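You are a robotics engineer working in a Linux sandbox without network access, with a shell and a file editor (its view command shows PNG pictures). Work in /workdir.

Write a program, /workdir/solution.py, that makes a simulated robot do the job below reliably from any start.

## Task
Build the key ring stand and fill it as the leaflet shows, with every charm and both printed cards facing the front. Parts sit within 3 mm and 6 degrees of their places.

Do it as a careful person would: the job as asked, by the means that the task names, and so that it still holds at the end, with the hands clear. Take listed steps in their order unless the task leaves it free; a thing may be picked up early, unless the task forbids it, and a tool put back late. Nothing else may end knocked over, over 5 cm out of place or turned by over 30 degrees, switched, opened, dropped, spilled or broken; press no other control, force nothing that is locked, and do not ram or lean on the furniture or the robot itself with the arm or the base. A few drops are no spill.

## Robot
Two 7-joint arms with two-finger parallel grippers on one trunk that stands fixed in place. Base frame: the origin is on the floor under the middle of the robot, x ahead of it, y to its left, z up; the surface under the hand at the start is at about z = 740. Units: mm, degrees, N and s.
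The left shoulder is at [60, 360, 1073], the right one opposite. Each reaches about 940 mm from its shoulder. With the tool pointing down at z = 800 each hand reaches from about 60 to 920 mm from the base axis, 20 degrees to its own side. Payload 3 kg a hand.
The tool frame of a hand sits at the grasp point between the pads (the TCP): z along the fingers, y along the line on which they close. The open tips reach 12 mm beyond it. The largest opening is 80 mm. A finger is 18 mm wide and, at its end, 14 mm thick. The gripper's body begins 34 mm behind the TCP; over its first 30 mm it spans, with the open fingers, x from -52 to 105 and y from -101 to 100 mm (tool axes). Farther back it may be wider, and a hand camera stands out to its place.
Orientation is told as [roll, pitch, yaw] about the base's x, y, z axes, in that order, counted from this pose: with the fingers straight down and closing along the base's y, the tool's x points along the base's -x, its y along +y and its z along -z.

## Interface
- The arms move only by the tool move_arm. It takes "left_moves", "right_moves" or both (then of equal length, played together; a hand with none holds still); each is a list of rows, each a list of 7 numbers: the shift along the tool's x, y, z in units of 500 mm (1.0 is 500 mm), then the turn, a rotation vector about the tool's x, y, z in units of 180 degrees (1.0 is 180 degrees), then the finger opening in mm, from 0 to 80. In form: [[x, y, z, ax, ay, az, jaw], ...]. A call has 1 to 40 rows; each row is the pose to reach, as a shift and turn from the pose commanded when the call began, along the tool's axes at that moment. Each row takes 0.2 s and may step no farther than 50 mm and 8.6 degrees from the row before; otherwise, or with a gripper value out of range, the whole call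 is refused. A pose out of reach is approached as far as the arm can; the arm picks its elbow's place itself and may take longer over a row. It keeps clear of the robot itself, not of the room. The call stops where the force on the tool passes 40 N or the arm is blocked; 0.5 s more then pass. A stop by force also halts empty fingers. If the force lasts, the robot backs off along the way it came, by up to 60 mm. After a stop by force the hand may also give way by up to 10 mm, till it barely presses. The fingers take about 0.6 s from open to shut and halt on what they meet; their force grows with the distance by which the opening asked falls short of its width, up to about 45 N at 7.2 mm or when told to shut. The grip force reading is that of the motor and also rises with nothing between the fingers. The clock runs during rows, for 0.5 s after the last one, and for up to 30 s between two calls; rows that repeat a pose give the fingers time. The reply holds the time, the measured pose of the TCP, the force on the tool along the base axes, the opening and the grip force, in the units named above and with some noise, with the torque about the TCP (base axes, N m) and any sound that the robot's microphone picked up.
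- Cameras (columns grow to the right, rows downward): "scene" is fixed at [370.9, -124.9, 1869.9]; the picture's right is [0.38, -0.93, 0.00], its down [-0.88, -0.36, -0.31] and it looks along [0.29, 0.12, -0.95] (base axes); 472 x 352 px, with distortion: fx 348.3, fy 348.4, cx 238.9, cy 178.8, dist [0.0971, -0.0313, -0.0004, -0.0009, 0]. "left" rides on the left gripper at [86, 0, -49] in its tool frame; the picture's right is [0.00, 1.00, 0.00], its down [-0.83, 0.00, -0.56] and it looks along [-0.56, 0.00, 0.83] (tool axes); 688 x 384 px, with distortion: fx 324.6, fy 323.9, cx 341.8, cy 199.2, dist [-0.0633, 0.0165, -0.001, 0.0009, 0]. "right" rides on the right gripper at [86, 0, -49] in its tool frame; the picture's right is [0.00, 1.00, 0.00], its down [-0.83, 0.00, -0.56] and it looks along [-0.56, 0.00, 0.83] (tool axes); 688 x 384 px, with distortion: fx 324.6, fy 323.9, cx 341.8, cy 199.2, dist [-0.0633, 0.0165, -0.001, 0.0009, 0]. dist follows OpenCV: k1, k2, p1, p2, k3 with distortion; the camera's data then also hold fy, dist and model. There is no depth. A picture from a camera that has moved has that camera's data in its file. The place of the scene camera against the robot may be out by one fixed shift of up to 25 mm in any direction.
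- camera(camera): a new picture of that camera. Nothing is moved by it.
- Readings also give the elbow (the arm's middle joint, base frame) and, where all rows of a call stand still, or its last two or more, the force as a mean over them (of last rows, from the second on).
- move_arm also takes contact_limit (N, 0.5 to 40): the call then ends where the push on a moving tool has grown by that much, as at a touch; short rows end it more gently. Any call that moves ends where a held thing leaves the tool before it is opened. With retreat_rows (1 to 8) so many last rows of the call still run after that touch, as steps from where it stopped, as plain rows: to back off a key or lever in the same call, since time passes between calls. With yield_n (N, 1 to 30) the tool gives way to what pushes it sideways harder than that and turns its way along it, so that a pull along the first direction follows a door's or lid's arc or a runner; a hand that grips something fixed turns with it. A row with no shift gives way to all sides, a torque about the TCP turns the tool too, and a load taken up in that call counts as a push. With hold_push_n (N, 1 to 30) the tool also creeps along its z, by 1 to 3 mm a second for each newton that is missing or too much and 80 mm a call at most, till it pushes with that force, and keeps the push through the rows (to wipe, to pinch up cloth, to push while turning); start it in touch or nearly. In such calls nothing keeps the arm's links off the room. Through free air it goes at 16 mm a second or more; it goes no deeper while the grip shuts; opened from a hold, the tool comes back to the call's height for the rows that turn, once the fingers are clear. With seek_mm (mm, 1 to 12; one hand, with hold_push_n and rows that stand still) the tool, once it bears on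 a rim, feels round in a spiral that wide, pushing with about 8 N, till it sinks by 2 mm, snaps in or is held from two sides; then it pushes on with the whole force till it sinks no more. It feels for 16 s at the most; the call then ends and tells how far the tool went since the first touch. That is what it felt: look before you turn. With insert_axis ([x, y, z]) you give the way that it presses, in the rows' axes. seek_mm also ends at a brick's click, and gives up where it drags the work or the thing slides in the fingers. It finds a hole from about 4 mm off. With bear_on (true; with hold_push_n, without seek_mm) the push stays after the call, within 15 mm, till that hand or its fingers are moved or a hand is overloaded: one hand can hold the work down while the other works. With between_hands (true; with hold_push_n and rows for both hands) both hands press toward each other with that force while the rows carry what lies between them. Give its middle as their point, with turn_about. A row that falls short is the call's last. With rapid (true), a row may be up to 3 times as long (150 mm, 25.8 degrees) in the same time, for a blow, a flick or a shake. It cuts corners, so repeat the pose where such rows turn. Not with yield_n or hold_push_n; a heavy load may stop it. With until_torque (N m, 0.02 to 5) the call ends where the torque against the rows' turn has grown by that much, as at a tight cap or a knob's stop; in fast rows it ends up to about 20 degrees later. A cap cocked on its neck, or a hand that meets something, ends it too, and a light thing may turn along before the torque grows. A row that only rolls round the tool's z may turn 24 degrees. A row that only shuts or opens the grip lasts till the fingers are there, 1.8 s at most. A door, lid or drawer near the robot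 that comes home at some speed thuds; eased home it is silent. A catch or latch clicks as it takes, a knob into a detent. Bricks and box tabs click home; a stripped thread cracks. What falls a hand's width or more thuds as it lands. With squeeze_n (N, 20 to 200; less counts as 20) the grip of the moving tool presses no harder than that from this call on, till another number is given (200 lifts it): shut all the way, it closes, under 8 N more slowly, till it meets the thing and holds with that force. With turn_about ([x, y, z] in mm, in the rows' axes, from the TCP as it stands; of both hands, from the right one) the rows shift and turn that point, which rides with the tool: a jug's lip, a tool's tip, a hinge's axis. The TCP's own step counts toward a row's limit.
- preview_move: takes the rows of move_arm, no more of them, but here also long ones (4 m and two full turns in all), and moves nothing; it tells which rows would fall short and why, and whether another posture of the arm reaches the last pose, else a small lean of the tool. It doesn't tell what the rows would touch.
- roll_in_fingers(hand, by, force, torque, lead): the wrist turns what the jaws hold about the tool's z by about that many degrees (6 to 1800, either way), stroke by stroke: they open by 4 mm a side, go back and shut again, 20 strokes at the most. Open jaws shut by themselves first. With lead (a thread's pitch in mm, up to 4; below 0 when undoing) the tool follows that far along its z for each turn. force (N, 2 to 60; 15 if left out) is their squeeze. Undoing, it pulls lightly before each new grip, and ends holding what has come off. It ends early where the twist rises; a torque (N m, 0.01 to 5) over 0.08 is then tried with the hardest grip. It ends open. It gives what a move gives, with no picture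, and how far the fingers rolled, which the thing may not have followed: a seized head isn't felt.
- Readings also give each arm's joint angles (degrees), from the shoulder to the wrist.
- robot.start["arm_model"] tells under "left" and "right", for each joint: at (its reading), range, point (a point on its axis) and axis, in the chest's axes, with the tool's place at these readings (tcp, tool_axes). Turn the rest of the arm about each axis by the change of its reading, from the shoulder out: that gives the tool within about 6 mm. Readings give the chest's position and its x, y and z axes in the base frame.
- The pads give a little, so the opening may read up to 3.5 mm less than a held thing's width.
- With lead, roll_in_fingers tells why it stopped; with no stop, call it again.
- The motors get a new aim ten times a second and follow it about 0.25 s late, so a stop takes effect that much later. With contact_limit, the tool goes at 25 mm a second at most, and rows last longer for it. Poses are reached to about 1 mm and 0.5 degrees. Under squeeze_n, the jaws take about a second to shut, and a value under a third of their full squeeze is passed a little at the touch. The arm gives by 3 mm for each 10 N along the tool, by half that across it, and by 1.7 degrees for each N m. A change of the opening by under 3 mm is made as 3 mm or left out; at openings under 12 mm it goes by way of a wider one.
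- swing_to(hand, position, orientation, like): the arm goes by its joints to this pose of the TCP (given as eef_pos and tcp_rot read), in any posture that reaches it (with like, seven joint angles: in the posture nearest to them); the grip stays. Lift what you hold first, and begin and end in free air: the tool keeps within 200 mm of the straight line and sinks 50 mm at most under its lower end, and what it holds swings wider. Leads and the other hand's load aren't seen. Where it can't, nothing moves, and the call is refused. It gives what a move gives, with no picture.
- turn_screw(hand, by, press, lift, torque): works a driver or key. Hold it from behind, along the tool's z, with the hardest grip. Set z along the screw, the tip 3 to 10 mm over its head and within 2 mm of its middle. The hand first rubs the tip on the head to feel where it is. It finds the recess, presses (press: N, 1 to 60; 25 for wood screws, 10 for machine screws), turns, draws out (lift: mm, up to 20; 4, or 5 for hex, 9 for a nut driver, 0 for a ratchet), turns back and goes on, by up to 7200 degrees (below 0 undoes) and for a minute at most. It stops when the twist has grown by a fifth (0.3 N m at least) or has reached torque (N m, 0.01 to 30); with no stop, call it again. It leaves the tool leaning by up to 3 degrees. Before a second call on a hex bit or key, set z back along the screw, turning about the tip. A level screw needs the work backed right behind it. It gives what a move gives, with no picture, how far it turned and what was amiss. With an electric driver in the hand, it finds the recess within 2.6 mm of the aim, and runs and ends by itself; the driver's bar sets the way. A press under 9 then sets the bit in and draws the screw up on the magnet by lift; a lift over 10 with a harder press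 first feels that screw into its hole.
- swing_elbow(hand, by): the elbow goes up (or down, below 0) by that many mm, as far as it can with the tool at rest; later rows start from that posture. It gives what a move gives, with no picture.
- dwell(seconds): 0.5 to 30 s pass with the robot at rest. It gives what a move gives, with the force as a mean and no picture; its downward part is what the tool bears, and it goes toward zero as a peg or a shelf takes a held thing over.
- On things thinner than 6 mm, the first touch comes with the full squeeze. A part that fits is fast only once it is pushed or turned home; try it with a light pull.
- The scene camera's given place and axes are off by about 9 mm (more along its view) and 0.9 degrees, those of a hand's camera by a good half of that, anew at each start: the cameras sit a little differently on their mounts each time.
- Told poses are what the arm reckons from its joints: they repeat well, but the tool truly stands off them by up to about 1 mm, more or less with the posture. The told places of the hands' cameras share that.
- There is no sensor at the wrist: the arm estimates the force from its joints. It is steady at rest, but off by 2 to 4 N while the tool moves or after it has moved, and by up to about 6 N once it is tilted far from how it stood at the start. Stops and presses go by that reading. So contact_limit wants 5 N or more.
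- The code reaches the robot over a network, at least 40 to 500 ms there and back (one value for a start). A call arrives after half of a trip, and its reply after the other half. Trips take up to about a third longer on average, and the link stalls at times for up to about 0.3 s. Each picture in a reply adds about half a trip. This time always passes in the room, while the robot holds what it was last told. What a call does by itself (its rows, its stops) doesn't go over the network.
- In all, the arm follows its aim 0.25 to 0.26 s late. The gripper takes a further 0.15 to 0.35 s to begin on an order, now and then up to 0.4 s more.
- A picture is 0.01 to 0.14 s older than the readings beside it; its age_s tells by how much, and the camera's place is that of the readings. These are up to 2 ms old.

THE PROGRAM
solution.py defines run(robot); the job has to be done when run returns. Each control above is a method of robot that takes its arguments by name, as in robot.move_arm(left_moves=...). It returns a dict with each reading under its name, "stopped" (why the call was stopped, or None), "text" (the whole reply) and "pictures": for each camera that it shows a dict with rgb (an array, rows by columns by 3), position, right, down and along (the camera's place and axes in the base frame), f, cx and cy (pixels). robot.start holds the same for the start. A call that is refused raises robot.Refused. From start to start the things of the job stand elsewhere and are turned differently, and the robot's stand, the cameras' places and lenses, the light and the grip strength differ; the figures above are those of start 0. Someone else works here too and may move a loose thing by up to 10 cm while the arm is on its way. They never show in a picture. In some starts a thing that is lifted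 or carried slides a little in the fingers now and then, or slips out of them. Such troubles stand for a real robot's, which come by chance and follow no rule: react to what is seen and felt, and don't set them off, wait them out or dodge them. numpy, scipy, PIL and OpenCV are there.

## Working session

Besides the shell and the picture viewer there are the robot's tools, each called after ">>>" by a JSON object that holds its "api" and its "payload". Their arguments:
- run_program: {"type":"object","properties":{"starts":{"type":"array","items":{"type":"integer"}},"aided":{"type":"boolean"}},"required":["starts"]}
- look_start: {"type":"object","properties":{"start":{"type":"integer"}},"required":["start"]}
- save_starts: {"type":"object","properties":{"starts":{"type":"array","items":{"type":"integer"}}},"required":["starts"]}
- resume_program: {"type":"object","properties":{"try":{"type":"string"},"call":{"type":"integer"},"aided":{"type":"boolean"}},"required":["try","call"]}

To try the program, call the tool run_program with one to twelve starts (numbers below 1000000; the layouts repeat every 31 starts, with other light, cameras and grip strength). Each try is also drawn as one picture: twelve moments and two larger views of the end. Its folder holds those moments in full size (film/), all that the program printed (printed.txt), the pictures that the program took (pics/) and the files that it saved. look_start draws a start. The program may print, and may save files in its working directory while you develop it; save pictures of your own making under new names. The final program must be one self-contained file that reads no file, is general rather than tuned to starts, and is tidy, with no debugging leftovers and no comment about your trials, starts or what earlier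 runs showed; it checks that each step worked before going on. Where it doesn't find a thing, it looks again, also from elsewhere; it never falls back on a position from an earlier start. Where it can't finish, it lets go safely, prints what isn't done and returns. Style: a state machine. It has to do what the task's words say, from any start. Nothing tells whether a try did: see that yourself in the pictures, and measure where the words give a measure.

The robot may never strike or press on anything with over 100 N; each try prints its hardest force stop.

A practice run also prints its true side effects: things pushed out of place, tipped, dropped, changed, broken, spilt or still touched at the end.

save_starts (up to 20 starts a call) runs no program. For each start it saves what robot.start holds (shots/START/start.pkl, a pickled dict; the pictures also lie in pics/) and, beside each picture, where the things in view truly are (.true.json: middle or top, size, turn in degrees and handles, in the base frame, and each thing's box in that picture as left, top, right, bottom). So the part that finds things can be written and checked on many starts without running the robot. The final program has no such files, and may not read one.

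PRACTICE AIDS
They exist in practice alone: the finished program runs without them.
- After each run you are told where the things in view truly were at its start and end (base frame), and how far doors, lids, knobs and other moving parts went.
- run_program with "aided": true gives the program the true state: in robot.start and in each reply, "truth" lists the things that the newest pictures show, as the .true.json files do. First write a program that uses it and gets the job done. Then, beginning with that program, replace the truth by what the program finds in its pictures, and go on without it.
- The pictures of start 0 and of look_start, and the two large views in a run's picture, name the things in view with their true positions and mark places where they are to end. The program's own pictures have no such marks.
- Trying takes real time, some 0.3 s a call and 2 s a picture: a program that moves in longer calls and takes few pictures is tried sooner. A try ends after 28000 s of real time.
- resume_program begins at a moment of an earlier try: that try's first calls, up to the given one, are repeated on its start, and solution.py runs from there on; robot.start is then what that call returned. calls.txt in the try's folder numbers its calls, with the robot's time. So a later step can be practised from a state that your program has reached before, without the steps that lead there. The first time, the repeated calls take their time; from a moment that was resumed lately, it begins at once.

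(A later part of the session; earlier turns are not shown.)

>>> {"api": "run_program", "payload": {"starts": [300,301,302,303,304,305,306,307,308,309,310,311]}}

```text
start 300: the program ran to its end; ended at 950 s after 535 calls; force stops 0; side effects: none; picture: runs/054_start300/film.png
truly, at the start (base frame, mm): key ring stand base middle [714.0, -34.0, 759.0], turned 84.0 degrees; stepped side middle [795.0, -230.0, 802.0], turned -90.0 degrees; stepped side middle [795.0, -300.0, 802.0], turned -90.0 degrees; slotted rail middle [558.0, -357.0, 761.0], turned 103.0 degrees; slotted rail middle [629.0, -325.0, 761.0], turned -90.0 degrees; slotted rail middle [686.0, -325.0, 761.0], turned -90.0 degrees; carded pig key ring middle [659.0, 238.0, 791.0], turned -90.0 degrees; carded pig key ring middle [584.0, 302.0, 791.0], turned -90.0 degrees; carded pig key ring middle [734.0, 366.0, 791.0], turned -90.0 degrees; carded bear key ring middle [584.0, 174.0, 791.0], turned -90.0 degrees; carded bear key ring middle [734.0, 238.0, 791.0], turned -90.0 degrees; carded bear key ring middle [659.0, 366.0, 791.0], turned -90.0 degrees; carded cat key ring middle [584.0, 366.0, 791.0], turned -90.0 degrees; carded cat key ring middle [659.0, 174.0, 791.0], turned -90.0 degrees; carded cat key ring middle [734.0, 302.0, 791.0], turned -90.0 degrees; carded frog key ring middle [659.0, 302.0, 791.0], turned -90.0 degrees
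truly, at the end (base frame, mm): key ring stand base middle [660.0, -6.0, 759.0], turned -90.0 degrees; stepped side middle [661.0, -91.0, 802.0], turned -89.0 degrees; stepped side middle [659.0, 79.0, 802.0], turned -89.0 degrees; slotted rail middle [612.0, -6.0, 795.0], turned 91.0 degrees; slotted rail middle [660.0, -6.0, 823.0], turned -89.0 degrees; slotted rail middle [708.0, -5.0, 851.0], turned -90.0 degrees; carded pig key ring middle [703.0, 80.0, 885.0], turned -90.0 degrees; carded pig key ring middle [604.0, 80.0, 829.0], turned -89.0 degrees; carded pig key ring middle [652.0, 79.0, 857.0], turned -89.0 degrees; carded bear key ring middle [605.0, 23.0, 829.0], turned -89.0 degrees; carded bear key ring middle [702.0, 24.0, 885.0], turned -90.0 degrees; carded bear key ring middle [653.0, 23.0, 857.0], turned -89.0 degrees; carded cat key ring middle [606.0, -34.0, 829.0], turned -89.0 degrees; carded cat key ring middle [654.0, -34.0, 857.0], turned -89.0 degrees; carded cat key ring middle [703.0, -34.0, 885.0], turned -90.0 degrees; carded frog key ring middle [702.0, -91.0, 885.0], turned -90.0 degrees
right side is in
post is in
left side is in
rail 1 is in
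rail 2 is in
rail 3 is in
sign is in
price card is in
white key ring in row 1 is in
red key ring in row 1 is in
yellow key ring in row 1 is in
blue key ring in row 1 is in
red key ring in row 2 is in
red key ring in row 3 is in
white key ring in row 3 is in
white key ring in row 2 is in
blue key ring in row 2 is in
blue key ring in row 3 is in
yellow key ring in row 3 is in
yellow key ring in row 2 is in
the stand is built and filled

start 301: the program ran to its end; ended at 1065 s after 535 calls; force stops 0; side effects: none; picture: runs/054_start301/film.png
truly, at the start (base frame, mm): key ring stand base middle [687.0, -3.0, 759.0], turned -14.0 degrees; stepped side middle [795.0, -230.0, 802.0], turned -90.0 degrees; stepped side middle [795.0, -300.0, 802.0], turned -90.0 degrees; slotted rail middle [549.0, -326.0, 761.0], turned 105.0 degrees; slotted rail middle [634.0, -387.0, 761.0], turned -94.0 degrees; slotted rail middle [686.0, -325.0, 761.0], turned -90.0 degrees; carded pig key ring middle [659.0, 238.0, 791.0], turned -90.0 degrees; carded pig key ring middle [584.0, 302.0, 791.0], turned -90.0 degrees; carded pig key ring middle [734.0, 366.0, 791.0], turned -90.0 degrees; carded bear key ring middle [584.0, 174.0, 791.0], turned -90.0 degrees; carded bear key ring middle [734.0, 238.0, 791.0], turned -90.0 degrees; carded bear key ring middle [659.0, 366.0, 791.0], turned -90.0 degrees; carded cat key ring middle [584.0, 366.0, 791.0], turned -90.0 degrees; carded cat key ring middle [659.0, 174.0, 791.0], turned -90.0 degrees; carded cat key ring middle [734.0, 302.0, 791.0], turned -90.0 degrees; carded frog key ring middle [659.0, 302.0, 791.0], turned -90.0 degrees
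truly, at the end (base frame, mm): key ring stand base middle [664.0, -5.0, 759.0], turned -92.0 degrees; stepped side middle [661.0, -91.0, 802.0], turned -92.0 degrees; stepped side middle [667.0, 79.0, 802.0], turned -92.0 degrees; slotted rail middle [616.0, -4.0, 795.0], turned 87.0 degrees; slotted rail middle [664.0, -6.0, 823.0], turned -92.0 degrees; slotted rail middle [712.0, -7.0, 851.0], turned -92.0 degrees; carded pig key ring middle [709.0, 78.0, 885.0], turned -92.0 degrees; carded pig key ring middle [613.0, 81.0, 829.0], turned -93.0 degrees; carded pig key ring middle [661.0, 79.0, 857.0], turned -92.0 degrees; carded bear key ring middle [611.0, 25.0, 829.0], turned -93.0 degrees; carded bear key ring middle [707.0, 21.0, 885.0], turned -92.0 degrees; carded bear key ring middle [659.0, 23.0, 857.0], turned -92.0 degrees; carded cat key ring middle [608.0, -32.0, 829.0], turned -93.0 degrees; carded cat key ring middle [656.0, -34.0, 857.0], turned -92.0 degrees; carded cat key ring middle [704.0, -35.0, 885.0], turned -92.0 degrees; carded frog key ring middle [703.0, -93.0, 885.0], turned -92.0 degrees
right side is in
post is in
left side is in
rail 1 is in
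rail 2 is in
rail 3 is in
sign is in
price card is in
white key ring in row 1 is in
red key ring in row 1 is in
yellow key ring in row 1 is in
blue key ring in row 1 is in
red key ring in row 2 is in
red key ring in row 3 is in
white key ring in row 3 is in
white key ring in row 2 is in
blue key ring in row 2 is in
blue key ring in row 3 is in
yellow key ring in row 3 is in
yellow key ring in row 2 is in
the stand is built and filled

start 302: the program ran to its end; ended at 1021 s after 531 calls; force stops 0; side effects: none; picture: runs/054_start302/film.png
truly, at the start (base frame, mm): key ring stand base middle [732.0, -56.0, 759.0], turned 175.0 degrees; stepped side middle [795.0, -230.0, 802.0], turned -90.0 degrees; stepped side middle [795.0, -300.0, 802.0], turned -90.0 degrees; slotted rail middle [572.0, -325.0, 761.0], turned -90.0 degrees; slotted rail middle [629.0, -325.0, 761.0], turned -90.0 degrees; slotted rail middle [686.0, -325.0, 761.0], turned -90.0 degrees; carded pig key ring middle [659.0, 238.0, 791.0], turned -90.0 degrees; carded pig key ring middle [584.0, 302.0, 791.0], turned -90.0 degrees; carded pig key ring middle [734.0, 366.0, 791.0], turned -90.0 degrees; carded bear key ring middle [584.0, 174.0, 791.0], turned -90.0 degrees; carded bear key ring middle [734.0, 238.0, 791.0], turned -90.0 degrees; carded bear key ring middle [659.0, 366.0, 791.0], turned -90.0 degrees; carded cat key ring middle [584.0, 366.0, 791.0], turned -90.0 degrees; carded cat key ring middle [659.0, 174.0, 791.0], turned -90.0 degrees; carded cat key ring middle [734.0, 302.0, 791.0], turned -90.0 degrees; carded frog key ring middle [659.0, 302.0, 791.0], turned -90.0 degrees
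truly, at the end (base frame, mm): key ring stand base middle [662.0, -6.0, 759.0], turned -91.0 degrees; stepped side middle [661.0, -92.0, 802.0], turned -91.0 degrees; stepped side middle [663.0, 79.0, 802.0], turned -91.0 degrees; slotted rail middle [614.0, -6.0, 795.0], turned -91.0 degrees; slotted rail middle [662.0, -7.0, 823.0], turned -91.0 degrees; slotted rail middle [710.0, -8.0, 851.0], turned -91.0 degrees; carded pig key ring middle [706.0, 78.0, 885.0], turned -91.0 degrees; carded pig key ring middle [610.0, 80.0, 829.0], turned -91.0 degrees; carded pig key ring middle [656.0, 78.0, 857.0], turned -91.0 degrees; carded bear key ring middle [608.0, 23.0, 829.0], turned -91.0 degrees; carded bear key ring middle [704.0, 22.0, 885.0], turned -91.0 degrees; carded bear key ring middle [656.0, 22.0, 857.0], turned -91.0 degrees; carded cat key ring middle [607.0, -34.0, 829.0], turned -91.0 degrees; carded cat key ring middle [655.0, -34.0, 857.0], turned -91.0 degrees; carded cat key ring middle [704.0, -36.0, 885.0], turned -91.0 degrees; carded frog key ring middle [703.0, -92.0, 885.0], turned -91.0 degrees
truly, parts that move: door lever turns from 0 (shut) to 40 (open) degrees: -0 at the start, -0 to -0 on the way, -0 at the end
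right side is in
post is in
left side is in
rail 1 is in
rail 2 is in
rail 3 is in
sign is in
price card is in
white key ring in row 1 is in
red key ring in row 1 is in
yellow key ring in row 1 is in
blue key ring in row 1 is in
red key ring in row 2 is in
red key ring in row 3 is in
white key ring in row 3 is in
white key ring in row 2 is in
blue key ring in row 2 is in
blue key ring in row 3 is in
yellow key ring in row 3 is in
yellow key ring in row 2 is in
the stand is built and filled

start 303: the program ran to its end; ended at 758 s after 484 calls; force stops 0; side effects: none; picture: runs/054_start303/film.png
truly, at the start (base frame, mm): key ring stand base middle [735.0, 20.0, 759.0], turned -90.0 degrees; stepped side middle [795.0, -180.0, 802.0], turned -90.0 degrees; stepped side middle [795.0, -250.0, 802.0], turned -90.0 degrees; slotted rail middle [572.0, -275.0, 761.0], turned -90.0 degrees; slotted rail middle [629.0, -275.0, 761.0], turned -90.0 degrees; slotted rail middle [686.0, -275.0, 761.0], turned -90.0 degrees; carded pig key ring middle [659.0, 288.0, 791.0], turned -90.0 degrees; carded pig key ring middle [584.0, 352.0, 791.0], turned -90.0 degrees; carded pig key ring middle [734.0, 416.0, 791.0], turned -90.0 degrees; carded bear key ring middle [584.0, 224.0, 791.0], turned -90.0 degrees; carded bear key ring middle [734.0, 288.0, 791.0], turned -90.0 degrees; carded bear key ring middle [659.0, 416.0, 791.0], turned -90.0 degrees; carded cat key ring middle [584.0, 416.0, 791.0], turned -90.0 degrees; carded cat key ring middle [659.0, 224.0, 791.0], turned -90.0 degrees; carded cat key ring middle [734.0, 352.0, 791.0], turned -90.0 degrees; carded frog key ring middle [659.0, 352.0, 791.0], turned -90.0 degrees
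truly, at the end (base frame, mm): key ring stand base middle [668.0, 0.0, 759.0], turned -93.0 degrees; stepped side middle [664.0, -85.0, 802.0], turned -92.0 degrees; stepped side middle [672.0, 85.0, 802.0], turned -93.0 degrees; slotted rail middle [620.0, 2.0, 795.0], turned -93.0 degrees; slotted rail middle [668.0, -1.0, 823.0], turned -93.0 degrees; slotted rail middle [716.0, -2.0, 851.0], turned -93.0 degrees; carded pig key ring middle [714.0, 83.0, 885.0], turned -93.0 degrees; carded pig key ring middle [617.0, 88.0, 829.0], turned -93.0 degrees; carded pig key ring middle [665.0, 85.0, 857.0], turned -93.0 degrees; carded bear key ring middle [615.0, 31.0, 829.0], turned -93.0 degrees; carded bear key ring middle [712.0, 27.0, 885.0], turned -93.0 degrees; carded bear key ring middle [663.0, 28.0, 857.0], turned -93.0 degrees; carded cat key ring middle [612.0, -26.0, 829.0], turned -93.0 degrees; carded cat key ring middle [660.0, -29.0, 857.0], turned -93.0 degrees; carded cat key ring middle [708.0, -30.0, 885.0], turned -93.0 degrees; carded frog key ring middle [706.0, -87.0, 885.0], turned -93.0 degrees
right side is in
post is in
left side is in
rail 1 is in
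rail 2 is in
rail 3 is in
sign is in
price card is in
white key ring in row 1 is in
red key ring in row 1 is in
yellow key ring in row 1 is in
blue key ring in row 1 is in
red key ring in row 2 is in
red key ring in row 3 is in
white key ring in row 3 is in
white key ring in row 2 is in
blue key ring in row 2 is in
blue key ring in row 3 is in
yellow key ring in row 3 is in
yellow key ring in row 2 is in
the stand is built and filled

start 304: the program ran to its end; ended at 1347 s after 832 calls; force stops 0; side effects: none; picture: runs/054_start304/film.png
truly, at the start (base frame, mm): key ring stand base middle [729.0, -55.0, 759.0], turned 87.0 degrees; stepped side middle [845.0, -230.0, 802.0], turned -90.0 degrees; stepped side middle [845.0, -300.0, 802.0], turned -90.0 degrees; slotted rail middle [622.0, -325.0, 761.0], turned -90.0 degrees; slotted rail middle [679.0, -325.0, 761.0], turned -90.0 degrees; slotted rail middle [736.0, -325.0, 761.0], turned -90.0 degrees; carded pig key ring middle [709.0, 238.0, 791.0], turned -90.0 degrees; carded pig key ring middle [634.0, 302.0, 791.0], turned -90.0 degrees; carded pig key ring middle [784.0, 366.0, 791.0], turned -90.0 degrees; carded bear key ring middle [634.0, 174.0, 791.0], turned -90.0 degrees; carded bear key ring middle [784.0, 238.0, 791.0], turned -90.0 degrees; carded bear key ring middle [709.0, 366.0, 791.0], turned -90.0 degrees; carded cat key ring middle [634.0, 366.0, 791.0], turned -90.0 degrees; carded cat key ring middle [709.0, 174.0, 791.0], turned -90.0 degrees; carded cat key ring middle [784.0, 302.0, 791.0], turned -90.0 degrees; carded frog key ring middle [709.0, 302.0, 791.0], turned -90.0 degrees
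truly, at the end (base frame, mm): key ring stand base middle [682.0, -5.0, 759.0], turned -93.0 degrees; stepped side middle [686.0, 80.0, 802.0], turned -93.0 degrees; stepped side middle [678.0, -90.0, 802.0], turned -93.0 degrees; slotted rail middle [634.0, -3.0, 795.0], turned -93.0 degrees; slotted rail middle [682.0, -5.0, 823.0], turned -93.0 degrees; slotted rail middle [730.0, -7.0, 851.0], turned -93.0 degrees; carded pig key ring middle [728.0, 79.0, 885.0], turned -93.0 degrees; carded pig key ring middle [632.0, 84.0, 829.0], turned -93.0 degrees; carded pig key ring middle [680.0, 81.0, 857.0], turned -93.0 degrees; carded bear key ring middle [629.0, 27.0, 829.0], turned -93.0 degrees; carded bear key ring middle [725.0, 21.0, 885.0], turned -93.0 degrees; carded bear key ring middle [677.0, 25.0, 857.0], turned -93.0 degrees; carded cat key ring middle [626.0, -31.0, 829.0], turned -93.0 degrees; carded cat key ring middle [674.0, -33.0, 857.0], turned -93.0 degrees; carded cat key ring middle [722.0, -35.0, 885.0], turned -93.0 degrees; carded frog key ring middle [719.0, -92.0, 885.0], turned -93.0 degrees
left side is in
post is in
right side is in
rail 1 is in
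rail 2 is in
rail 3 is in
sign is in
price card is in
set_in: stopped in row 4 (left hand): the held thing left the tool; the commanded pose is now the measured one
white key ring in row 1 is in
red key ring in row 1 is in
yellow key ring in row 1 is in
blue key ring in row 1 is in
red key ring in row 2 is in
red key ring in row 3 is in
white key ring in row 3 is in
white key ring in row 2 is in
blue key ring in row 2 is in
blue key ring in row 3 is in
yellow key ring in row 3 is in
yellow key ring in row 2 is in
the stand is built and filled

start 305: the program ran to its end; ended at 1457 s after 820 calls; force stops 0; side effects: none; picture: runs/054_start305/film.png
truly, at the start (base frame, mm): key ring stand base middle [685.0, -22.0, 759.0], turned 106.0 degrees; stepped side middle [795.0, -230.0, 802.0], turned -90.0 degrees; stepped side middle [795.0, -300.0, 802.0], turned -90.0 degrees; slotted rail middle [572.0, -325.0, 761.0], turned -90.0 degrees; slotted rail middle [617.0, -343.0, 761.0], turned 91.0 degrees; slotted rail middle [690.0, -366.0, 761.0], turned -90.0 degrees; carded pig key ring middle [659.0, 238.0, 791.0], turned -90.0 degrees; carded pig key ring middle [584.0, 302.0, 791.0], turned -90.0 degrees; carded pig key ring middle [734.0, 366.0, 791.0], turned -90.0 degrees; carded bear key ring middle [584.0, 174.0, 791.0], turned -90.0 degrees; carded bear key ring middle [734.0, 238.0, 791.0], turned -90.0 degrees; carded bear key ring middle [659.0, 366.0, 791.0], turned -90.0 degrees; carded cat key ring middle [584.0, 366.0, 791.0], turned -90.0 degrees; carded cat key ring middle [659.0, 174.0, 791.0], turned -90.0 degrees; carded cat key ring middle [734.0, 302.0, 791.0], turned -90.0 degrees; carded frog key ring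 middle [659.0, 302.0, 791.0], turned -90.0 degrees
truly, at the end (base frame, mm): key ring stand base middle [661.0, -6.0, 759.0], turned -90.0 degrees; stepped side middle [661.0, -90.0, 802.0], turned -90.0 degrees; stepped side middle [661.0, 80.0, 802.0], turned -90.0 degrees; slotted rail middle [709.0, -5.0, 851.0], turned -90.0 degrees; slotted rail middle [661.0, -5.0, 823.0], turned 90.0 degrees; slotted rail middle [613.0, -5.0, 795.0], turned -90.0 degrees; carded pig key ring middle [702.0, 80.0, 885.0], turned -90.0 degrees; carded pig key ring middle [607.0, 81.0, 829.0], turned -90.0 degrees; carded pig key ring middle [654.0, 80.0, 857.0], turned -90.0 degrees; carded bear key ring middle [606.0, 24.0, 829.0], turned -90.0 degrees; carded bear key ring middle [702.0, 23.0, 885.0], turned -90.0 degrees; carded bear key ring middle [654.0, 24.0, 857.0], turned -90.0 degrees; carded cat key ring middle [606.0, -33.0, 829.0], turned -90.0 degrees; carded cat key ring middle [654.0, -33.0, 857.0], turned -90.0 degrees; carded cat key ring middle [684.0, -32.0, 848.0], turned 0.0 degrees; carded frog key ring middle [702.0, -91.0, 885.0], turned -90.0 degrees
right side is in
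post is in
left side is in
rail 1 is in
rail 2 is in
rail 3 is in
sign is in
price card is in
white key ring in row 1 is in
red key ring in row 1 is in
yellow key ring in row 1 is in
blue key ring in row 1 is in
red key ring in row 2 is in
the red is not to be found
set_in: the yellow key ring in row 2 does not go in
blue key ring in row 2 is in
blue key ring in row 3 is in
yellow key ring in row 3 is in
yellow key ring in row 2 is in
the red key ring in row 3 has to wait
set_in: the white key ring in row 3 does not go in
white key ring in row 3 is in
white key ring in row 2 is in
choose: no way to put in the red key ring in row 3
not done: red key ring in row 3

start 306: the program ran to its end; ended at 888 s after 522 calls; force stops 0; side effects: none; picture: runs/054_start306/film.png
truly, at the start (base frame, mm): key ring stand base middle [735.0, -30.0, 759.0], turned -90.0 degrees; stepped side middle [795.0, -230.0, 802.0], turned -90.0 degrees; stepped side middle [795.0, -300.0, 802.0], turned -90.0 degrees; slotted rail middle [577.0, -282.0, 761.0], turned -84.0 degrees; slotted rail middle [629.0, -325.0, 761.0], turned -90.0 degrees; slotted rail middle [686.0, -325.0, 761.0], turned -90.0 degrees; carded pig key ring middle [659.0, 238.0, 791.0], turned -90.0 degrees; carded pig key ring middle [584.0, 302.0, 791.0], turned -90.0 degrees; carded pig key ring middle [734.0, 366.0, 791.0], turned -90.0 degrees; carded bear key ring middle [584.0, 174.0, 791.0], turned -90.0 degrees; carded bear key ring middle [734.0, 238.0, 791.0], turned -90.0 degrees; carded bear key ring middle [659.0, 366.0, 791.0], turned -90.0 degrees; carded cat key ring middle [584.0, 366.0, 791.0], turned -90.0 degrees; carded cat key ring middle [659.0, 174.0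, 791.0], turned -90.0 degrees; carded cat key ring middle [734.0, 302.0, 791.0], turned -90.0 degrees; carded frog key ring middle [659.0, 302.0, 791.0], turned -90.0 degrees
truly, at the end (base frame, mm): key ring stand base middle [669.0, -6.0, 759.0], turned -93.0 degrees; stepped side middle [664.0, -92.0, 802.0], turned -93.0 degrees; stepped side middle [673.0, 78.0, 802.0], turned -93.0 degrees; slotted rail middle [669.0, -7.0, 823.0], turned 87.0 degrees; slotted rail middle [717.0, -9.0, 851.0], turned -93.0 degrees; slotted rail middle [621.0, -4.0, 795.0], turned -93.0 degrees; carded pig key ring middle [715.0, 77.0, 885.0], turned -93.0 degrees; carded pig key ring middle [619.0, 81.0, 829.0], turned -93.0 degrees; carded pig key ring middle [666.0, 79.0, 857.0], turned -93.0 degrees; carded bear key ring middle [616.0, 25.0, 829.0], turned -93.0 degrees; carded bear key ring middle [712.0, 20.0, 885.0], turned -93.0 degrees; carded bear key ring middle [663.0, 22.0, 857.0], turned -93.0 degrees; carded cat key ring middle [613.0, -32.0, 829.0], turned -93.0 degrees; carded cat key ring middle [661.0, -35.0, 857.0], turned -93.0 degrees; carded cat key ring middle [708.0, -37.0, 885.0], turned -93.0 degrees; carded frog key ring middle [705.0, -95.0, 885.0], turned -93.0 degrees
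right side is in
post is in
left side is in
rail 1 is in
rail 2 is in
rail 3 is in
sign is in
price card is in
white key ring in row 1 is in
red key ring in row 1 is in
yellow key ring in row 1 is in
blue key ring in row 1 is in
red key ring in row 2 is in
red key ring in row 3 is in
white key ring in row 3 is in
white key ring in row 2 is in
blue key ring in row 2 is in
blue key ring in row 3 is in
yellow key ring in row 3 is in
yellow key ring in row 2 is in
the stand is built and filled

start 307: the program ran to its end; ended at 737 s after 484 calls; force stops 0; side effects: none; picture: runs/054_start307/film.png
truly, at the start (base frame, mm): key ring stand base middle [735.0, -26.0, 759.0], turned -90.0 degrees; stepped side middle [794.0, -226.0, 802.0], turned -90.0 degrees; stepped side middle [794.0, -296.0, 802.0], turned -90.0 degrees; slotted rail middle [571.0, -320.0, 761.0], turned -90.0 degrees; slotted rail middle [628.0, -320.0, 761.0], turned -90.0 degrees; slotted rail middle [685.0, -320.0, 761.0], turned -90.0 degrees; carded pig key ring middle [660.0, 243.0, 791.0], turned -90.0 degrees; carded pig key ring middle [585.0, 307.0, 791.0], turned -90.0 degrees; carded pig key ring middle [735.0, 370.0, 791.0], turned -90.0 degrees; carded bear key ring middle [584.0, 179.0, 791.0], turned -90.0 degrees; carded bear key ring middle [735.0, 242.0, 791.0], turned -90.0 degrees; carded bear key ring middle [660.0, 371.0, 791.0], turned -90.0 degrees; carded cat key ring middle [585.0, 371.0, 791.0], turned -90.0 degrees; carded cat key ring middle [660.0, 179.0, 791.0], turned -90.0 degrees; carded cat key ring middle [735.0, 306.0, 791.0], turned -90.0 degrees; carded frog key ring middle [660.0, 307.0, 791.0], turned -90.0 degrees
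truly, at the end (base frame, mm): key ring stand base middle [666.0, -1.0, 759.0], turned -92.0 degrees; stepped side middle [663.0, -86.0, 802.0], turned -92.0 degrees; stepped side middle [670.0, 84.0, 802.0], turned -93.0 degrees; slotted rail middle [619.0, 1.0, 795.0], turned -93.0 degrees; slotted rail middle [666.0, -1.0, 823.0], turned -92.0 degrees; slotted rail middle [715.0, -3.0, 851.0], turned -92.0 degrees; carded pig key ring middle [711.0, 83.0, 885.0], turned -92.0 degrees; carded pig key ring middle [616.0, 87.0, 829.0], turned -93.0 degrees; carded pig key ring middle [665.0, 85.0, 857.0], turned -92.0 degrees; carded bear key ring middle [613.0, 30.0, 829.0], turned -93.0 degrees; carded bear key ring middle [709.0, 25.0, 885.0], turned -92.0 degrees; carded bear key ring middle [661.0, 28.0, 857.0], turned -92.0 degrees; carded cat key ring middle [611.0, -26.0, 829.0], turned -93.0 degrees; carded cat key ring middle [659.0, -30.0, 857.0], turned -92.0 degrees; carded cat key ring middle [707.0, -32.0, 885.0], turned -92.0 degrees; carded frog key ring middle [704.0, -88.0, 885.0], turned -92.0 degrees
right side is in
post is in
left side is in
rail 1 is in
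rail 2 is in
rail 3 is in
sign is in
price card is in
white key ring in row 1 is in
red key ring in row 1 is in
yellow key ring in row 1 is in
blue key ring in row 1 is in
red key ring in row 2 is in
red key ring in row 3 is in
white key ring in row 3 is in
white key ring in row 2 is in
blue key ring in row 2 is in
blue key ring in row 3 is in
yellow key ring in row 3 is in
yellow key ring in row 2 is in
the stand is built and filled

start 308: the program ran to its end; ended at 838 s after 491 calls; force stops 0; side effects: none; picture: runs/054_start308/film.png
truly, at the start (base frame, mm): key ring stand base middle [735.0, -30.0, 759.0], turned -90.0 degrees; stepped side middle [795.0, -230.0, 802.0], turned -90.0 degrees; stepped side middle [795.0, -300.0, 802.0], turned -90.0 degrees; slotted rail middle [570.0, -253.0, 761.0], turned 97.0 degrees; slotted rail middle [629.0, -325.0, 761.0], turned -90.0 degrees; slotted rail middle [686.0, -325.0, 761.0], turned -90.0 degrees; carded pig key ring middle [659.0, 238.0, 791.0], turned -90.0 degrees; carded pig key ring middle [584.0, 302.0, 791.0], turned -90.0 degrees; carded pig key ring middle [734.0, 366.0, 791.0], turned -90.0 degrees; carded bear key ring middle [584.0, 174.0, 791.0], turned -90.0 degrees; carded bear key ring middle [734.0, 238.0, 791.0], turned -90.0 degrees; carded bear key ring middle [659.0, 366.0, 791.0], turned -90.0 degrees; carded cat key ring middle [584.0, 366.0, 791.0], turned -90.0 degrees; carded cat key ring middle [659.0, 174.0, 791.0], turned -90.0 degrees; carded cat key ring middle [734.0, 302.0, 791.0], turned -90.0 degrees; carded frog key ring middle [659.0, 302.0, 791.0], turned -90.0 degrees
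truly, at the end (base frame, mm): key ring stand base middle [667.0, 3.0, 759.0], turned -92.0 degrees; stepped side middle [665.0, -82.0, 802.0], turned -92.0 degrees; stepped side middle [670.0, 88.0, 802.0], turned -92.0 degrees; slotted rail middle [619.0, 5.0, 795.0], turned 88.0 degrees; slotted rail middle [667.0, 2.0, 823.0], turned -92.0 degrees; slotted rail middle [715.0, 2.0, 851.0], turned -92.0 degrees; carded pig key ring middle [711.0, 87.0, 885.0], turned -92.0 degrees; carded pig key ring middle [615.0, 90.0, 829.0], turned -92.0 degrees; carded pig key ring middle [664.0, 88.0, 857.0], turned -92.0 degrees; carded bear key ring middle [613.0, 34.0, 829.0], turned -92.0 degrees; carded bear key ring middle [709.0, 30.0, 885.0], turned -92.0 degrees; carded bear key ring middle [663.0, 30.0, 857.0], turned -92.0 degrees; carded cat key ring middle [613.0, -23.0, 829.0], turned -92.0 degrees; carded cat key ring middle [660.0, -27.0, 857.0], turned -92.0 degrees; carded cat key ring middle [707.0, -27.0, 885.0], turned -92.0 degrees; carded frog key ring middle [707.0, -84.0, 885.0], turned -92.0 degrees
right side is in
post is in
left side is in
rail 1 is in
rail 2 is in
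rail 3 is in
sign is in
price card is in
white key ring in row 1 is in
red key ring in row 1 is in
yellow key ring in row 1 is in
blue key ring in row 1 is in
red key ring in row 2 is in
red key ring in row 3 is in
white key ring in row 3 is in
white key ring in row 2 is in
blue key ring in row 2 is in
blue key ring in row 3 is in
yellow key ring in row 3 is in
yellow key ring in row 2 is in
the stand is built and filled

start 309: the program ran to its end; ended at 830 s after 511 calls; force stops 0; side effects: none; picture: runs/054_start309/film.png
truly, at the start (base frame, mm): key ring stand base middle [735.0, -30.0, 759.0], turned -90.0 degrees; stepped side middle [795.0, -230.0, 802.0], turned -90.0 degrees; stepped side middle [795.0, -300.0, 802.0], turned -90.0 degrees; slotted rail middle [564.0, -306.0, 761.0], turned -100.0 degrees; slotted rail middle [629.0, -325.0, 761.0], turned -90.0 degrees; slotted rail middle [686.0, -325.0, 761.0], turned -90.0 degrees; carded pig key ring middle [659.0, 238.0, 791.0], turned -90.0 degrees; carded pig key ring middle [584.0, 302.0, 791.0], turned -90.0 degrees; carded pig key ring middle [734.0, 366.0, 791.0], turned -90.0 degrees; carded bear key ring middle [584.0, 174.0, 791.0], turned -90.0 degrees; carded bear key ring middle [734.0, 238.0, 791.0], turned -90.0 degrees; carded bear key ring middle [659.0, 366.0, 791.0], turned -90.0 degrees; carded cat key ring middle [584.0, 366.0, 791.0], turned -90.0 degrees; carded cat key ring middle [659.0, 174.0, 791.0], turned -90.0 degrees; carded cat key ring middle [734.0, 302.0, 791.0], turned -90.0 degrees; carded frog key ring middle [659.0, 302.0, 791.0], turned -90.0 degrees
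truly, at the end (base frame, mm): key ring stand base middle [666.0, -5.0, 759.0], turned -92.0 degrees; stepped side middle [663.0, -90.0, 802.0], turned -92.0 degrees; stepped side middle [669.0, 79.0, 802.0], turned -92.0 degrees; slotted rail middle [714.0, -7.0, 851.0], turned -92.0 degrees; slotted rail middle [618.0, -4.0, 795.0], turned -92.0 degrees; slotted rail middle [666.0, -5.0, 823.0], turned -92.0 degrees; carded pig key ring middle [711.0, 78.0, 885.0], turned -92.0 degrees; carded pig key ring middle [614.0, 82.0, 829.0], turned -92.0 degrees; carded pig key ring middle [664.0, 81.0, 857.0], turned -92.0 degrees; carded bear key ring middle [613.0, 26.0, 829.0], turned -92.0 degrees; carded bear key ring middle [708.0, 21.0, 885.0], turned -92.0 degrees; carded bear key ring middle [660.0, 23.0, 857.0], turned -92.0 degrees; carded cat key ring middle [610.0, -31.0, 829.0], turned -92.0 degrees; carded cat key ring middle [658.0, -32.0, 857.0], turned -92.0 degrees; carded cat key ring middle [707.0, -36.0, 885.0], turned -92.0 degrees; carded frog key ring middle [705.0, -92.0, 885.0], turned -92.0 degrees
right side is in
post is in
left side is in
rail 1 is in
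rail 2 is in
rail 3 is in
sign is in
price card is in
white key ring in row 1 is in
red key ring in row 1 is in
yellow key ring in row 1 is in
blue key ring in row 1 is in
red key ring in row 2 is in
red key ring in row 3 is in
white key ring in row 3 is in
white key ring in row 2 is in
blue key ring in row 2 is in
blue key ring in row 3 is in
yellow key ring in row 3 is in
yellow key ring in row 2 is in
the stand is built and filled

start 310: the program ran to its end; ended at 944 s after 569 calls; force stops 0; side effects: none; picture: runs/054_start310/film.png
truly, at the start (base frame, mm): key ring stand base middle [711.0, -22.0, 759.0], turned 81.0 degrees; stepped side middle [795.0, -230.0, 802.0], turned -90.0 degrees; stepped side middle [795.0, -300.0, 802.0], turned -90.0 degrees; slotted rail middle [533.0, -331.0, 757.0], turned 90.0 degrees; slotted rail middle [629.0, -325.0, 761.0], turned -90.0 degrees; slotted rail middle [686.0, -325.0, 761.0], turned -90.0 degrees; carded pig key ring middle [659.0, 238.0, 791.0], turned -90.0 degrees; carded pig key ring middle [584.0, 302.0, 791.0], turned -90.0 degrees; carded pig key ring middle [734.0, 366.0, 791.0], turned -90.0 degrees; carded bear key ring middle [584.0, 174.0, 791.0], turned -90.0 degrees; carded bear key ring middle [734.0, 238.0, 791.0], turned -90.0 degrees; carded bear key ring middle [659.0, 366.0, 791.0], turned -90.0 degrees; carded cat key ring middle [584.0, 366.0, 791.0], turned -90.0 degrees; carded cat key ring middle [659.0, 174.0, 791.0], turned -90.0 degrees; carded cat key ring middle [734.0, 302.0, 791.0], turned -90.0 degrees; carded frog key ring middle [659.0, 302.0, 791.0], turned -90.0 degrees
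truly, at the end (base frame, mm): key ring stand base middle [655.0, -5.0, 759.0], turned -92.0 degrees; stepped side middle [658.0, 80.0, 802.0], turned -92.0 degrees; stepped side middle [652.0, -90.0, 802.0], turned -92.0 degrees; slotted rail middle [703.0, -7.0, 851.0], turned 88.0 degrees; slotted rail middle [607.0, -4.0, 795.0], turned -92.0 degrees; slotted rail middle [655.0, -5.0, 823.0], turned -92.0 degrees; carded pig key ring middle [701.0, 79.0, 885.0], turned -92.0 degrees; carded pig key ring middle [604.0, 82.0, 829.0], turned -92.0 degrees; carded pig key ring middle [651.0, 81.0, 857.0], turned -92.0 degrees; carded bear key ring middle [602.0, 25.0, 829.0], turned -92.0 degrees; carded bear key ring middle [697.0, 22.0, 885.0], turned -92.0 degrees; carded bear key ring middle [650.0, 24.0, 857.0], turned -92.0 degrees; carded cat key ring middle [599.0, -31.0, 829.0], turned -92.0 degrees; carded cat key ring middle [647.0, -33.0, 857.0], turned -92.0 degrees; carded cat key ring middle [695.0, -35.0, 885.0], turned -92.0 degrees; carded frog key ring middle [694.0, -92.0, 885.0], turned -92.0 degrees
left side is in
post is in
right side is in
rail 1 is in
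rail 2 is in
rail 3 is in
sign is in
price card is in
white key ring in row 1 is in
red key ring in row 1 is in
yellow key ring in row 1 is in
blue key ring in row 1 is in
red key ring in row 2 is in
red key ring in row 3 is in
white key ring in row 3 is in
white key ring in row 2 is in
set_in: the yellow key ring in row 2 does not go in
blue key ring in row 2 is in
blue key ring in row 3 is in
yellow key ring in row 3 is in
yellow key ring in row 2 is in
the stand is built and filled

start 311: the program ran to its end; ended at 962 s after 584 calls; force stops 0; side effects: none; picture: runs/054_start311/film.png
truly, at the start (base frame, mm): key ring stand base middle [735.0, -30.0, 759.0], turned -90.0 degrees; stepped side middle [795.0, -230.0, 802.0], turned -90.0 degrees; stepped side middle [795.0, -300.0, 802.0], turned -90.0 degrees; slotted rail middle [540.0, -67.0, 760.0], turned 80.0 degrees; slotted rail middle [629.0, -325.0, 761.0], turned -90.0 degrees; slotted rail middle [686.0, -325.0, 761.0], turned -90.0 degrees; carded pig key ring middle [659.0, 238.0, 791.0], turned -90.0 degrees; carded pig key ring middle [584.0, 302.0, 791.0], turned -90.0 degrees; carded pig key ring middle [734.0, 366.0, 791.0], turned -90.0 degrees; carded bear key ring middle [584.0, 174.0, 791.0], turned -90.0 degrees; carded bear key ring middle [734.0, 238.0, 791.0], turned -90.0 degrees; carded bear key ring middle [659.0, 366.0, 791.0], turned -90.0 degrees; carded cat key ring middle [584.0, 366.0, 791.0], turned -90.0 degrees; carded cat key ring middle [659.0, 174.0, 791.0], turned -90.0 degrees; carded cat key ring middle [734.0, 302.0, 791.0], turned -90.0 degrees; carded frog key ring middle [659.0, 302.0, 791.0], turned -90.0 degrees
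truly, at the end (base frame, mm): key ring stand base middle [707.0, -8.0, 759.0], turned -92.0 degrees; stepped side middle [704.0, -93.0, 802.0], turned -92.0 degrees; stepped side middle [710.0, 77.0, 802.0], turned -92.0 degrees; slotted rail middle [659.0, -6.0, 795.0], turned 88.0 degrees; slotted rail middle [707.0, -8.0, 823.0], turned -92.0 degrees; slotted rail middle [755.0, -10.0, 851.0], turned -92.0 degrees; carded pig key ring middle [752.0, 76.0, 885.0], turned -92.0 degrees; carded pig key ring middle [655.0, 80.0, 829.0], turned -92.0 degrees; carded pig key ring middle [705.0, 78.0, 857.0], turned -92.0 degrees; carded bear key ring middle [653.0, 23.0, 829.0], turned -92.0 degrees; carded bear key ring middle [751.0, 19.0, 885.0], turned -92.0 degrees; carded bear key ring middle [702.0, 21.0, 857.0], turned -92.0 degrees; carded cat key ring middle [651.0, -34.0, 829.0], turned -92.0 degrees; carded cat key ring middle [699.0, -36.0, 857.0], turned -92.0 degrees; carded cat key ring middle [747.0, -39.0, 885.0], turned -92.0 degrees; carded frog key ring middle [745.0, -95.0, 885.0], turned -92.0 degrees
right side is in
post is in
left side is in
rail 1 is in
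set_in: stopped in row 4 (right hand): the held thing left the tool; the commanded pose is now the measured one
rail 2 is in
rail 3 is in
sign is in
price card is in
white key ring in row 1 is in
red key ring in row 1 is in
yellow key ring in row 1 is in
blue key ring in row 1 is in
red key ring in row 2 is in
red key ring in row 3 is in
white key ring in row 3 is in
white key ring in row 2 is in
blue key ring in row 2 is in
blue key ring in row 3 is in
yellow key ring in row 3 is in
yellow key ring in row 2 is in
the stand is built and filled
```

```bash
cd /workdir; cp solution.py sol_054.py; cp -r src src_bak_054; cat fin.py; python fin.py 054; ls runs/054_start305; ls runs/054_start305/pics | wc -l
```

```text
# last front views of the runs, tiled
import sys,glob,pickle,numpy as np,cv2
from PIL import Image
ims=[]
for d in sorted(glob.glob('runs/%s_start*'%sys.argv[1])):
    fs=sorted(glob.glob(d+'/pics/*_left.png'),key=lambda f:int(f.split('/')[-1].split('_')[0]))
    try:
        L=pickle.load(open(d+'/log.pkl','rb'));cs=[r['pictures'][a['camera']]['rgb'] for n,a,r in L['log'] if n=='camera']
    except Exception: cs=[np.array(Image.open(f).convert('RGB')) for f in fs[-2:]]
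    im=np.ascontiguousarray((255*(cs[-1][::-1,::-1]/255.)**.75).astype(np.uint8)[:,150:540])
    cv2.putText(im,d.split('start')[1],(5,20),0,.7,(255,255,0),2);ims.append(im)
while len(ims)%4: ims.append(ims[0]*0)
Image.fromarray(np.vstack([np.hstack(ims[i:i+4]) for i in range(0,len(ims),4)])).save('v/x.png')
calls.txt
film
film.png
pics
printed.txt
solution.py
352
```

View /workdir/v/x.png

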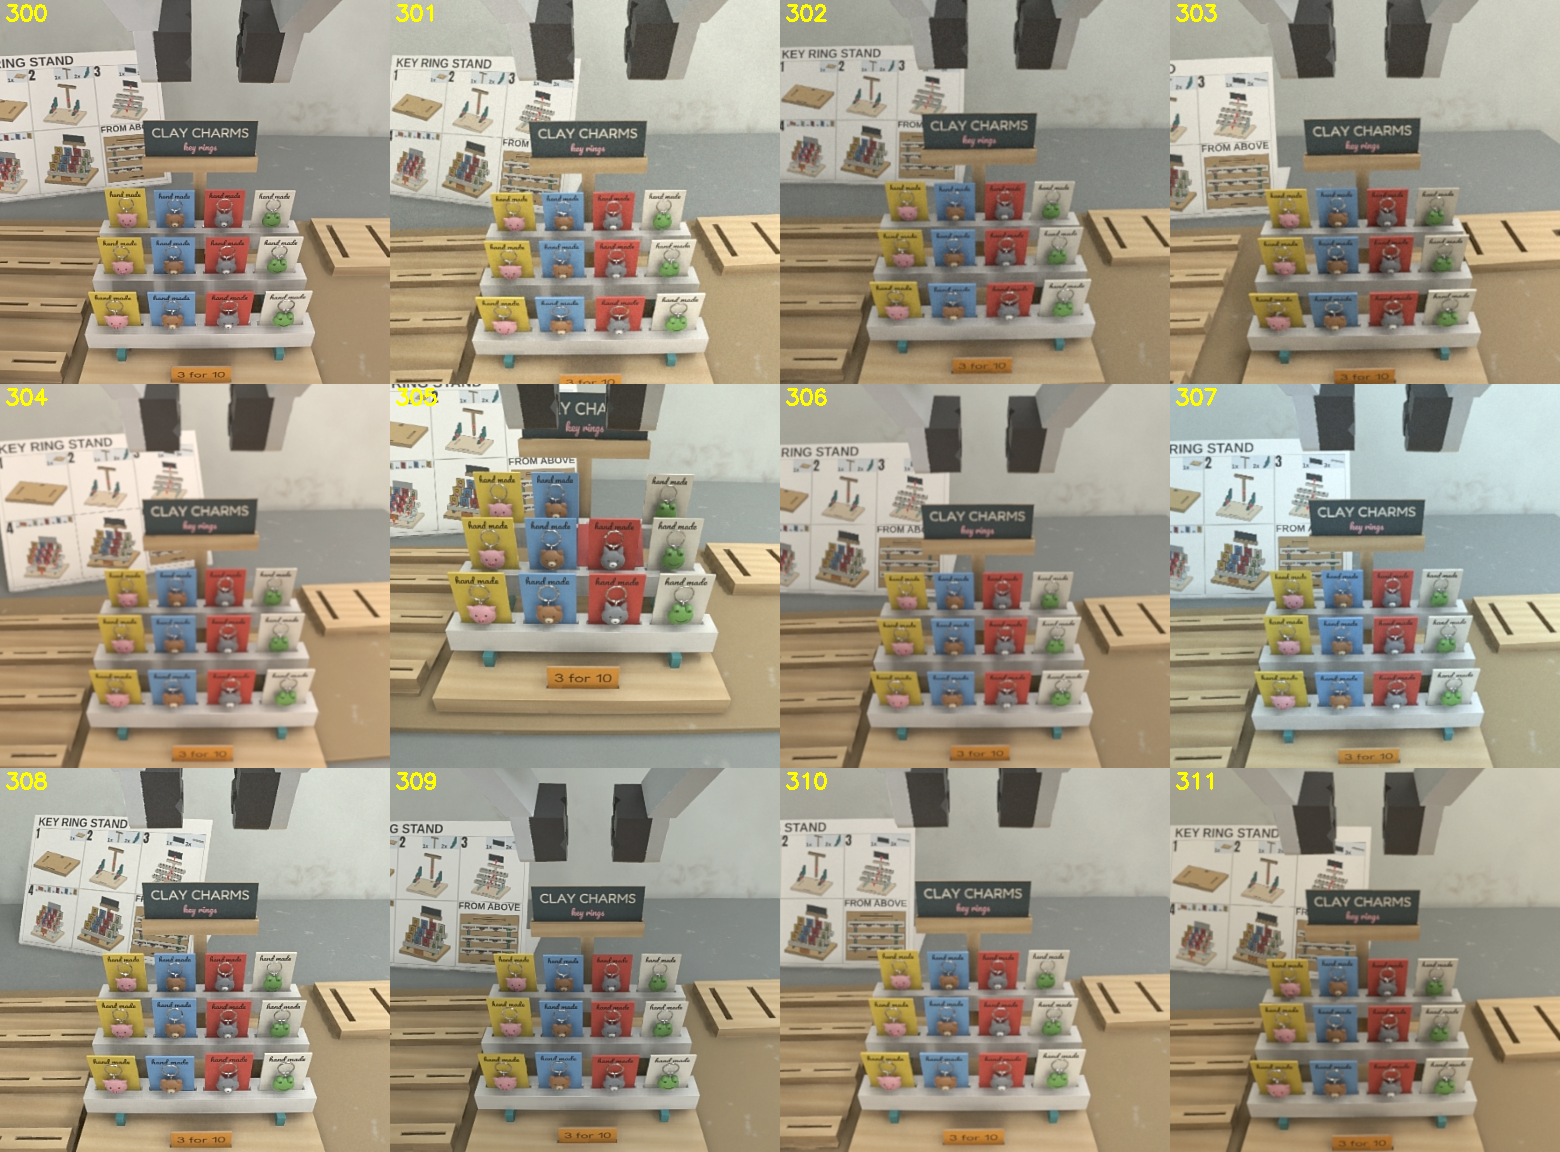

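View /workdir/runs/054_start305/film.png

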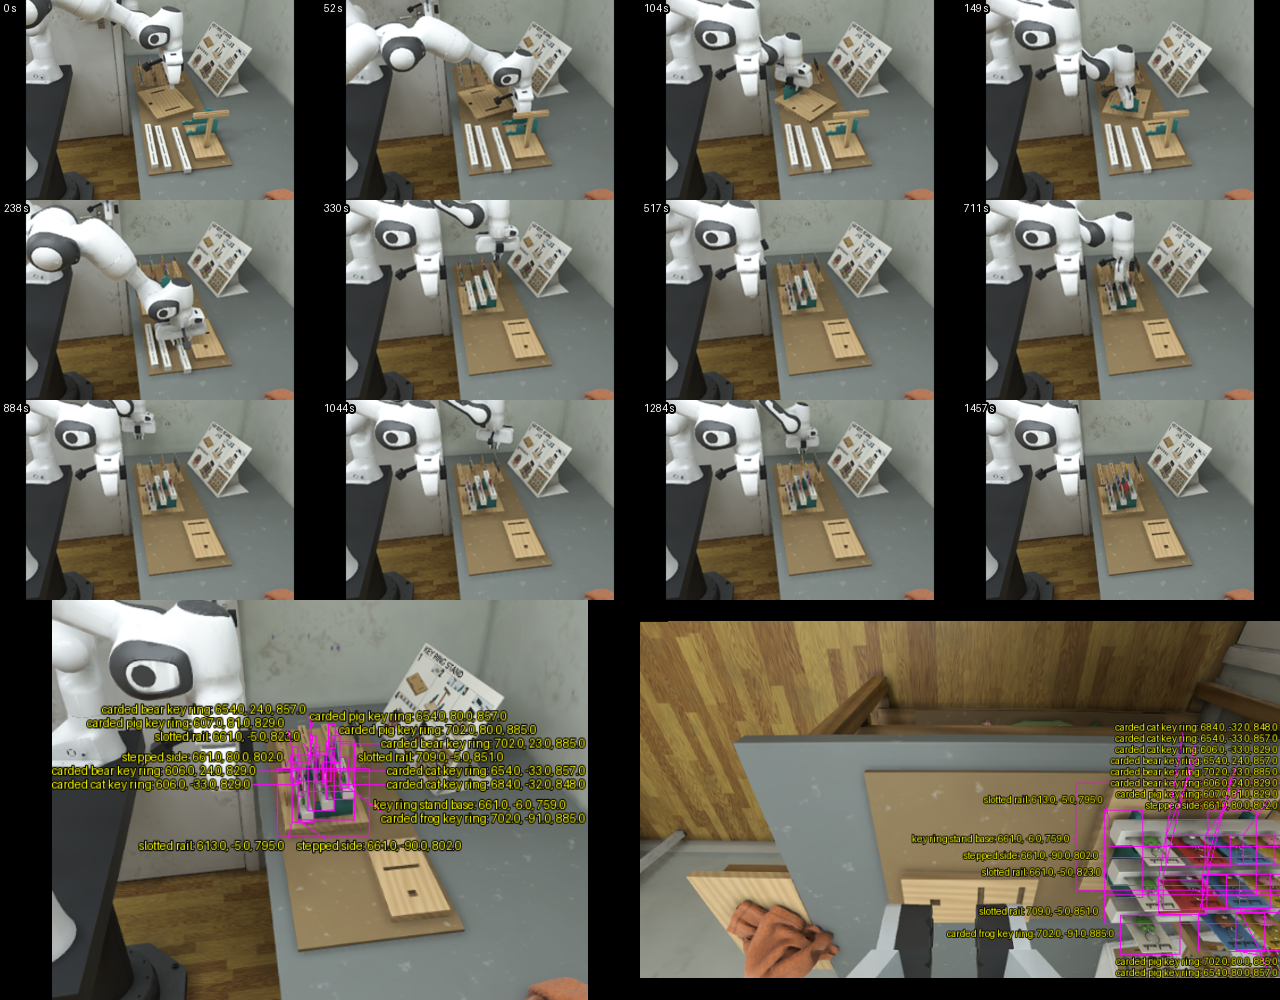

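```bash
cd /workdir; cut -c1-200 runs/054_start305/calls.txt | sed -n '335,440p'; ls runs/054_start305/pics | grep png | tr '\n' ' '
```

```text
335 497.8 s move_arm
336 499.4 s move_arm
337 503.0 s move_arm
338 504.2 s dwell
339 504.3 s camera
340 505.9 s move_arm
341 507.5 s move_arm
342 509.2 s move_arm
343 510.0 s move_arm
344 511.2 s move_arm
345 512.5 s move_arm
346 517.0 s move_arm
347 518.2 s dwell
348 518.3 s camera
349 521.4 s move_arm
350 523.6 s swing_to
351 528.7 s move_arm
352 529.8 s dwell
353 529.9 s camera
354 532.3 s move_arm
355 533.5 s move_arm
356 535.2 s move_arm
357 536.4 s move_arm
358 537.5 s dwell
359 537.7 s camera
360 539.5 s move_arm
361 541.1 s move_arm
362 542.8 s move_arm
363 543.6 s move_arm
364 544.9 s move_arm
365 546.1 s move_arm
366 552.0 s move_arm
367 553.1 s dwell
368 553.2 s camera
369 556.2 s move_arm
370 558.1 s swing_to
371 561.4 s move_arm
372 562.5 s dwell
373 562.6 s camera
374 564.6 s move_arm
375 565.7 s move_arm
376 567.3 s move_arm
377 571.7 s move_arm
378 572.8 s dwell
379 572.9 s camera
380 574.8 s move_arm
381 576.5 s move_arm
382 578.1 s move_arm
383 579.4 s move_arm
384 580.6 s move_arm
385 581.8 s move_arm
386 583.0 s move_arm
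387 587.5 s move_arm
388 588.6 s dwell
389 588.8 s camera
390 591.9 s move_arm
391 594.1 s swing_to
392 599.1 s move_arm
393 600.2 s dwell
394 600.4 s camera
395 602.7 s move_arm
396 603.8 s move_arm
397 605.4 s move_arm
398 607.6 s move_arm
399 608.8 s dwell
400 608.9 s camera
401 614.3 s move_arm
402 616.5 s swing_to
403 619.3 s swing_to
404 620.4 s dwell
405 620.5 s camera
406 626.5 s swing_to
407 627.6 s dwell
408 627.7 s camera
409 629.2 s move_arm
410 631.7 s swing_to
411 640.7 s move_arm
412 642.2 s move_arm
413 643.3 s dwell
414 643.4 s camera
415 645.2 s move_arm
416 646.8 s move_arm
417 649.5 s move_arm
418 651.1 s move_arm
419 652.0 s move_arm
420 653.0 s move_arm
421 654.2 s move_arm
422 659.4 s move_arm
423 660.5 s dwell
424 660.7 s camera
425 663.8 s move_arm
426 665.8 s swing_to
427 668.8 s move_arm
428 670.0 s dwell
429 670.1 s camera
430 673.3 s move_arm
431 674.5 s dwell
432 674.6 s camera
433 677.1 s move_arm
434 679.2 s swing_to
435 683.0 s move_arm
436 684.1 s dwell
437 684.2 s camera
438 687.5 s move_arm
439 688.7 s dwell
440 688.8 s camera
000_left.png 000_right.png 000_scene.png 003_left.png 005_right.png 009_left.png 011_right.png 015_left.png 017_right.png 021_left.png 023_right.png 027_left.png 029_right.png 036_right.png 044_right.png 055_right.png 062_left.png 068_left.png 071_left.png 075_left.png 078_left.png 082_left.png 085_left.png 089_left.png 092_left.png 096_left.png 099_left.png 102_left.png 106_left.png 109_left.png 112_left.png 116_left.png 119_left.png 122_left.png 126_left.png 129_left.png 134_left.png 137_left.png 143_left.png 146_left.png 149_left.png 154_left.png 159_right.png 167_right.png 175_right.png 179_right.png 186_right.png 194_right.png 198_right.png 204_right.png 213_right.png 216_right.png 223_right.png 232_right.png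 235_right.png 242_right.png 250_right.png 256_left.png 262_left.png 272_left.png 276_left.png 282_left.png 292_left.png 295_left.png 301_left.png 311_left.png 314_left.png 321_left.png 330_left.png 336_left.png 342_left.png 351_left.png 355_left.png 361_left.png 371_left.png 374_left.png 380_left.png 390_left.png 395_right.png 401_right.png 411_right.png 416_left.png 422_left.png 433_left.png 438_right.png 445_right.png 450_left.png 453_left.png 461_right.png 471_right.png 476_left.png 480_left.png 485_left.png 488_left.png 493_left.png 497_left.png 502_left.png 505_left.png 510_right.png 514_right.png 517_right.png 520_right.png 523_right.png 526_right.png 529_right.png 532_right.png 538_left.png 541_left.png 546_left.png 549_left.png 555_left.png 558_left.png 561_left.png 566_left.png 569_left.png 572_left.png 576_left.png 579_left.png 584_right.png 587_right.png 590_right.png 593_right.png 599_right.png 602_right.png 605_right.png 610_right.png 615_left.png 618_left.png 622_left.png 627_left.png 630_left.png 633_left.png 636_left.png 639_left.png 643_left.png 646_left.png 649_left.png 652_left.png 655_left.png 658_left.png 661_left.png 664_left.png 667_left.png 674_left.png 685_right.png 688_right.png 694_left.png 704_left.png 707_left.png 713_left.png 722_left.png 725_left.png 731_left.png 740_left.png 744_left.png 750_left.png 759_left.png 762_left.png 768_left.png 777_left.png 781_left.png 787_left.png 796_left.png 799_left.png 805_left.png 808_left.png 819_right.png 823_right.png 829_left.png 838_left.png 843_right.png 849_right.png 858_right.png 863_left.png 870_left.png 879_left.png 
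```

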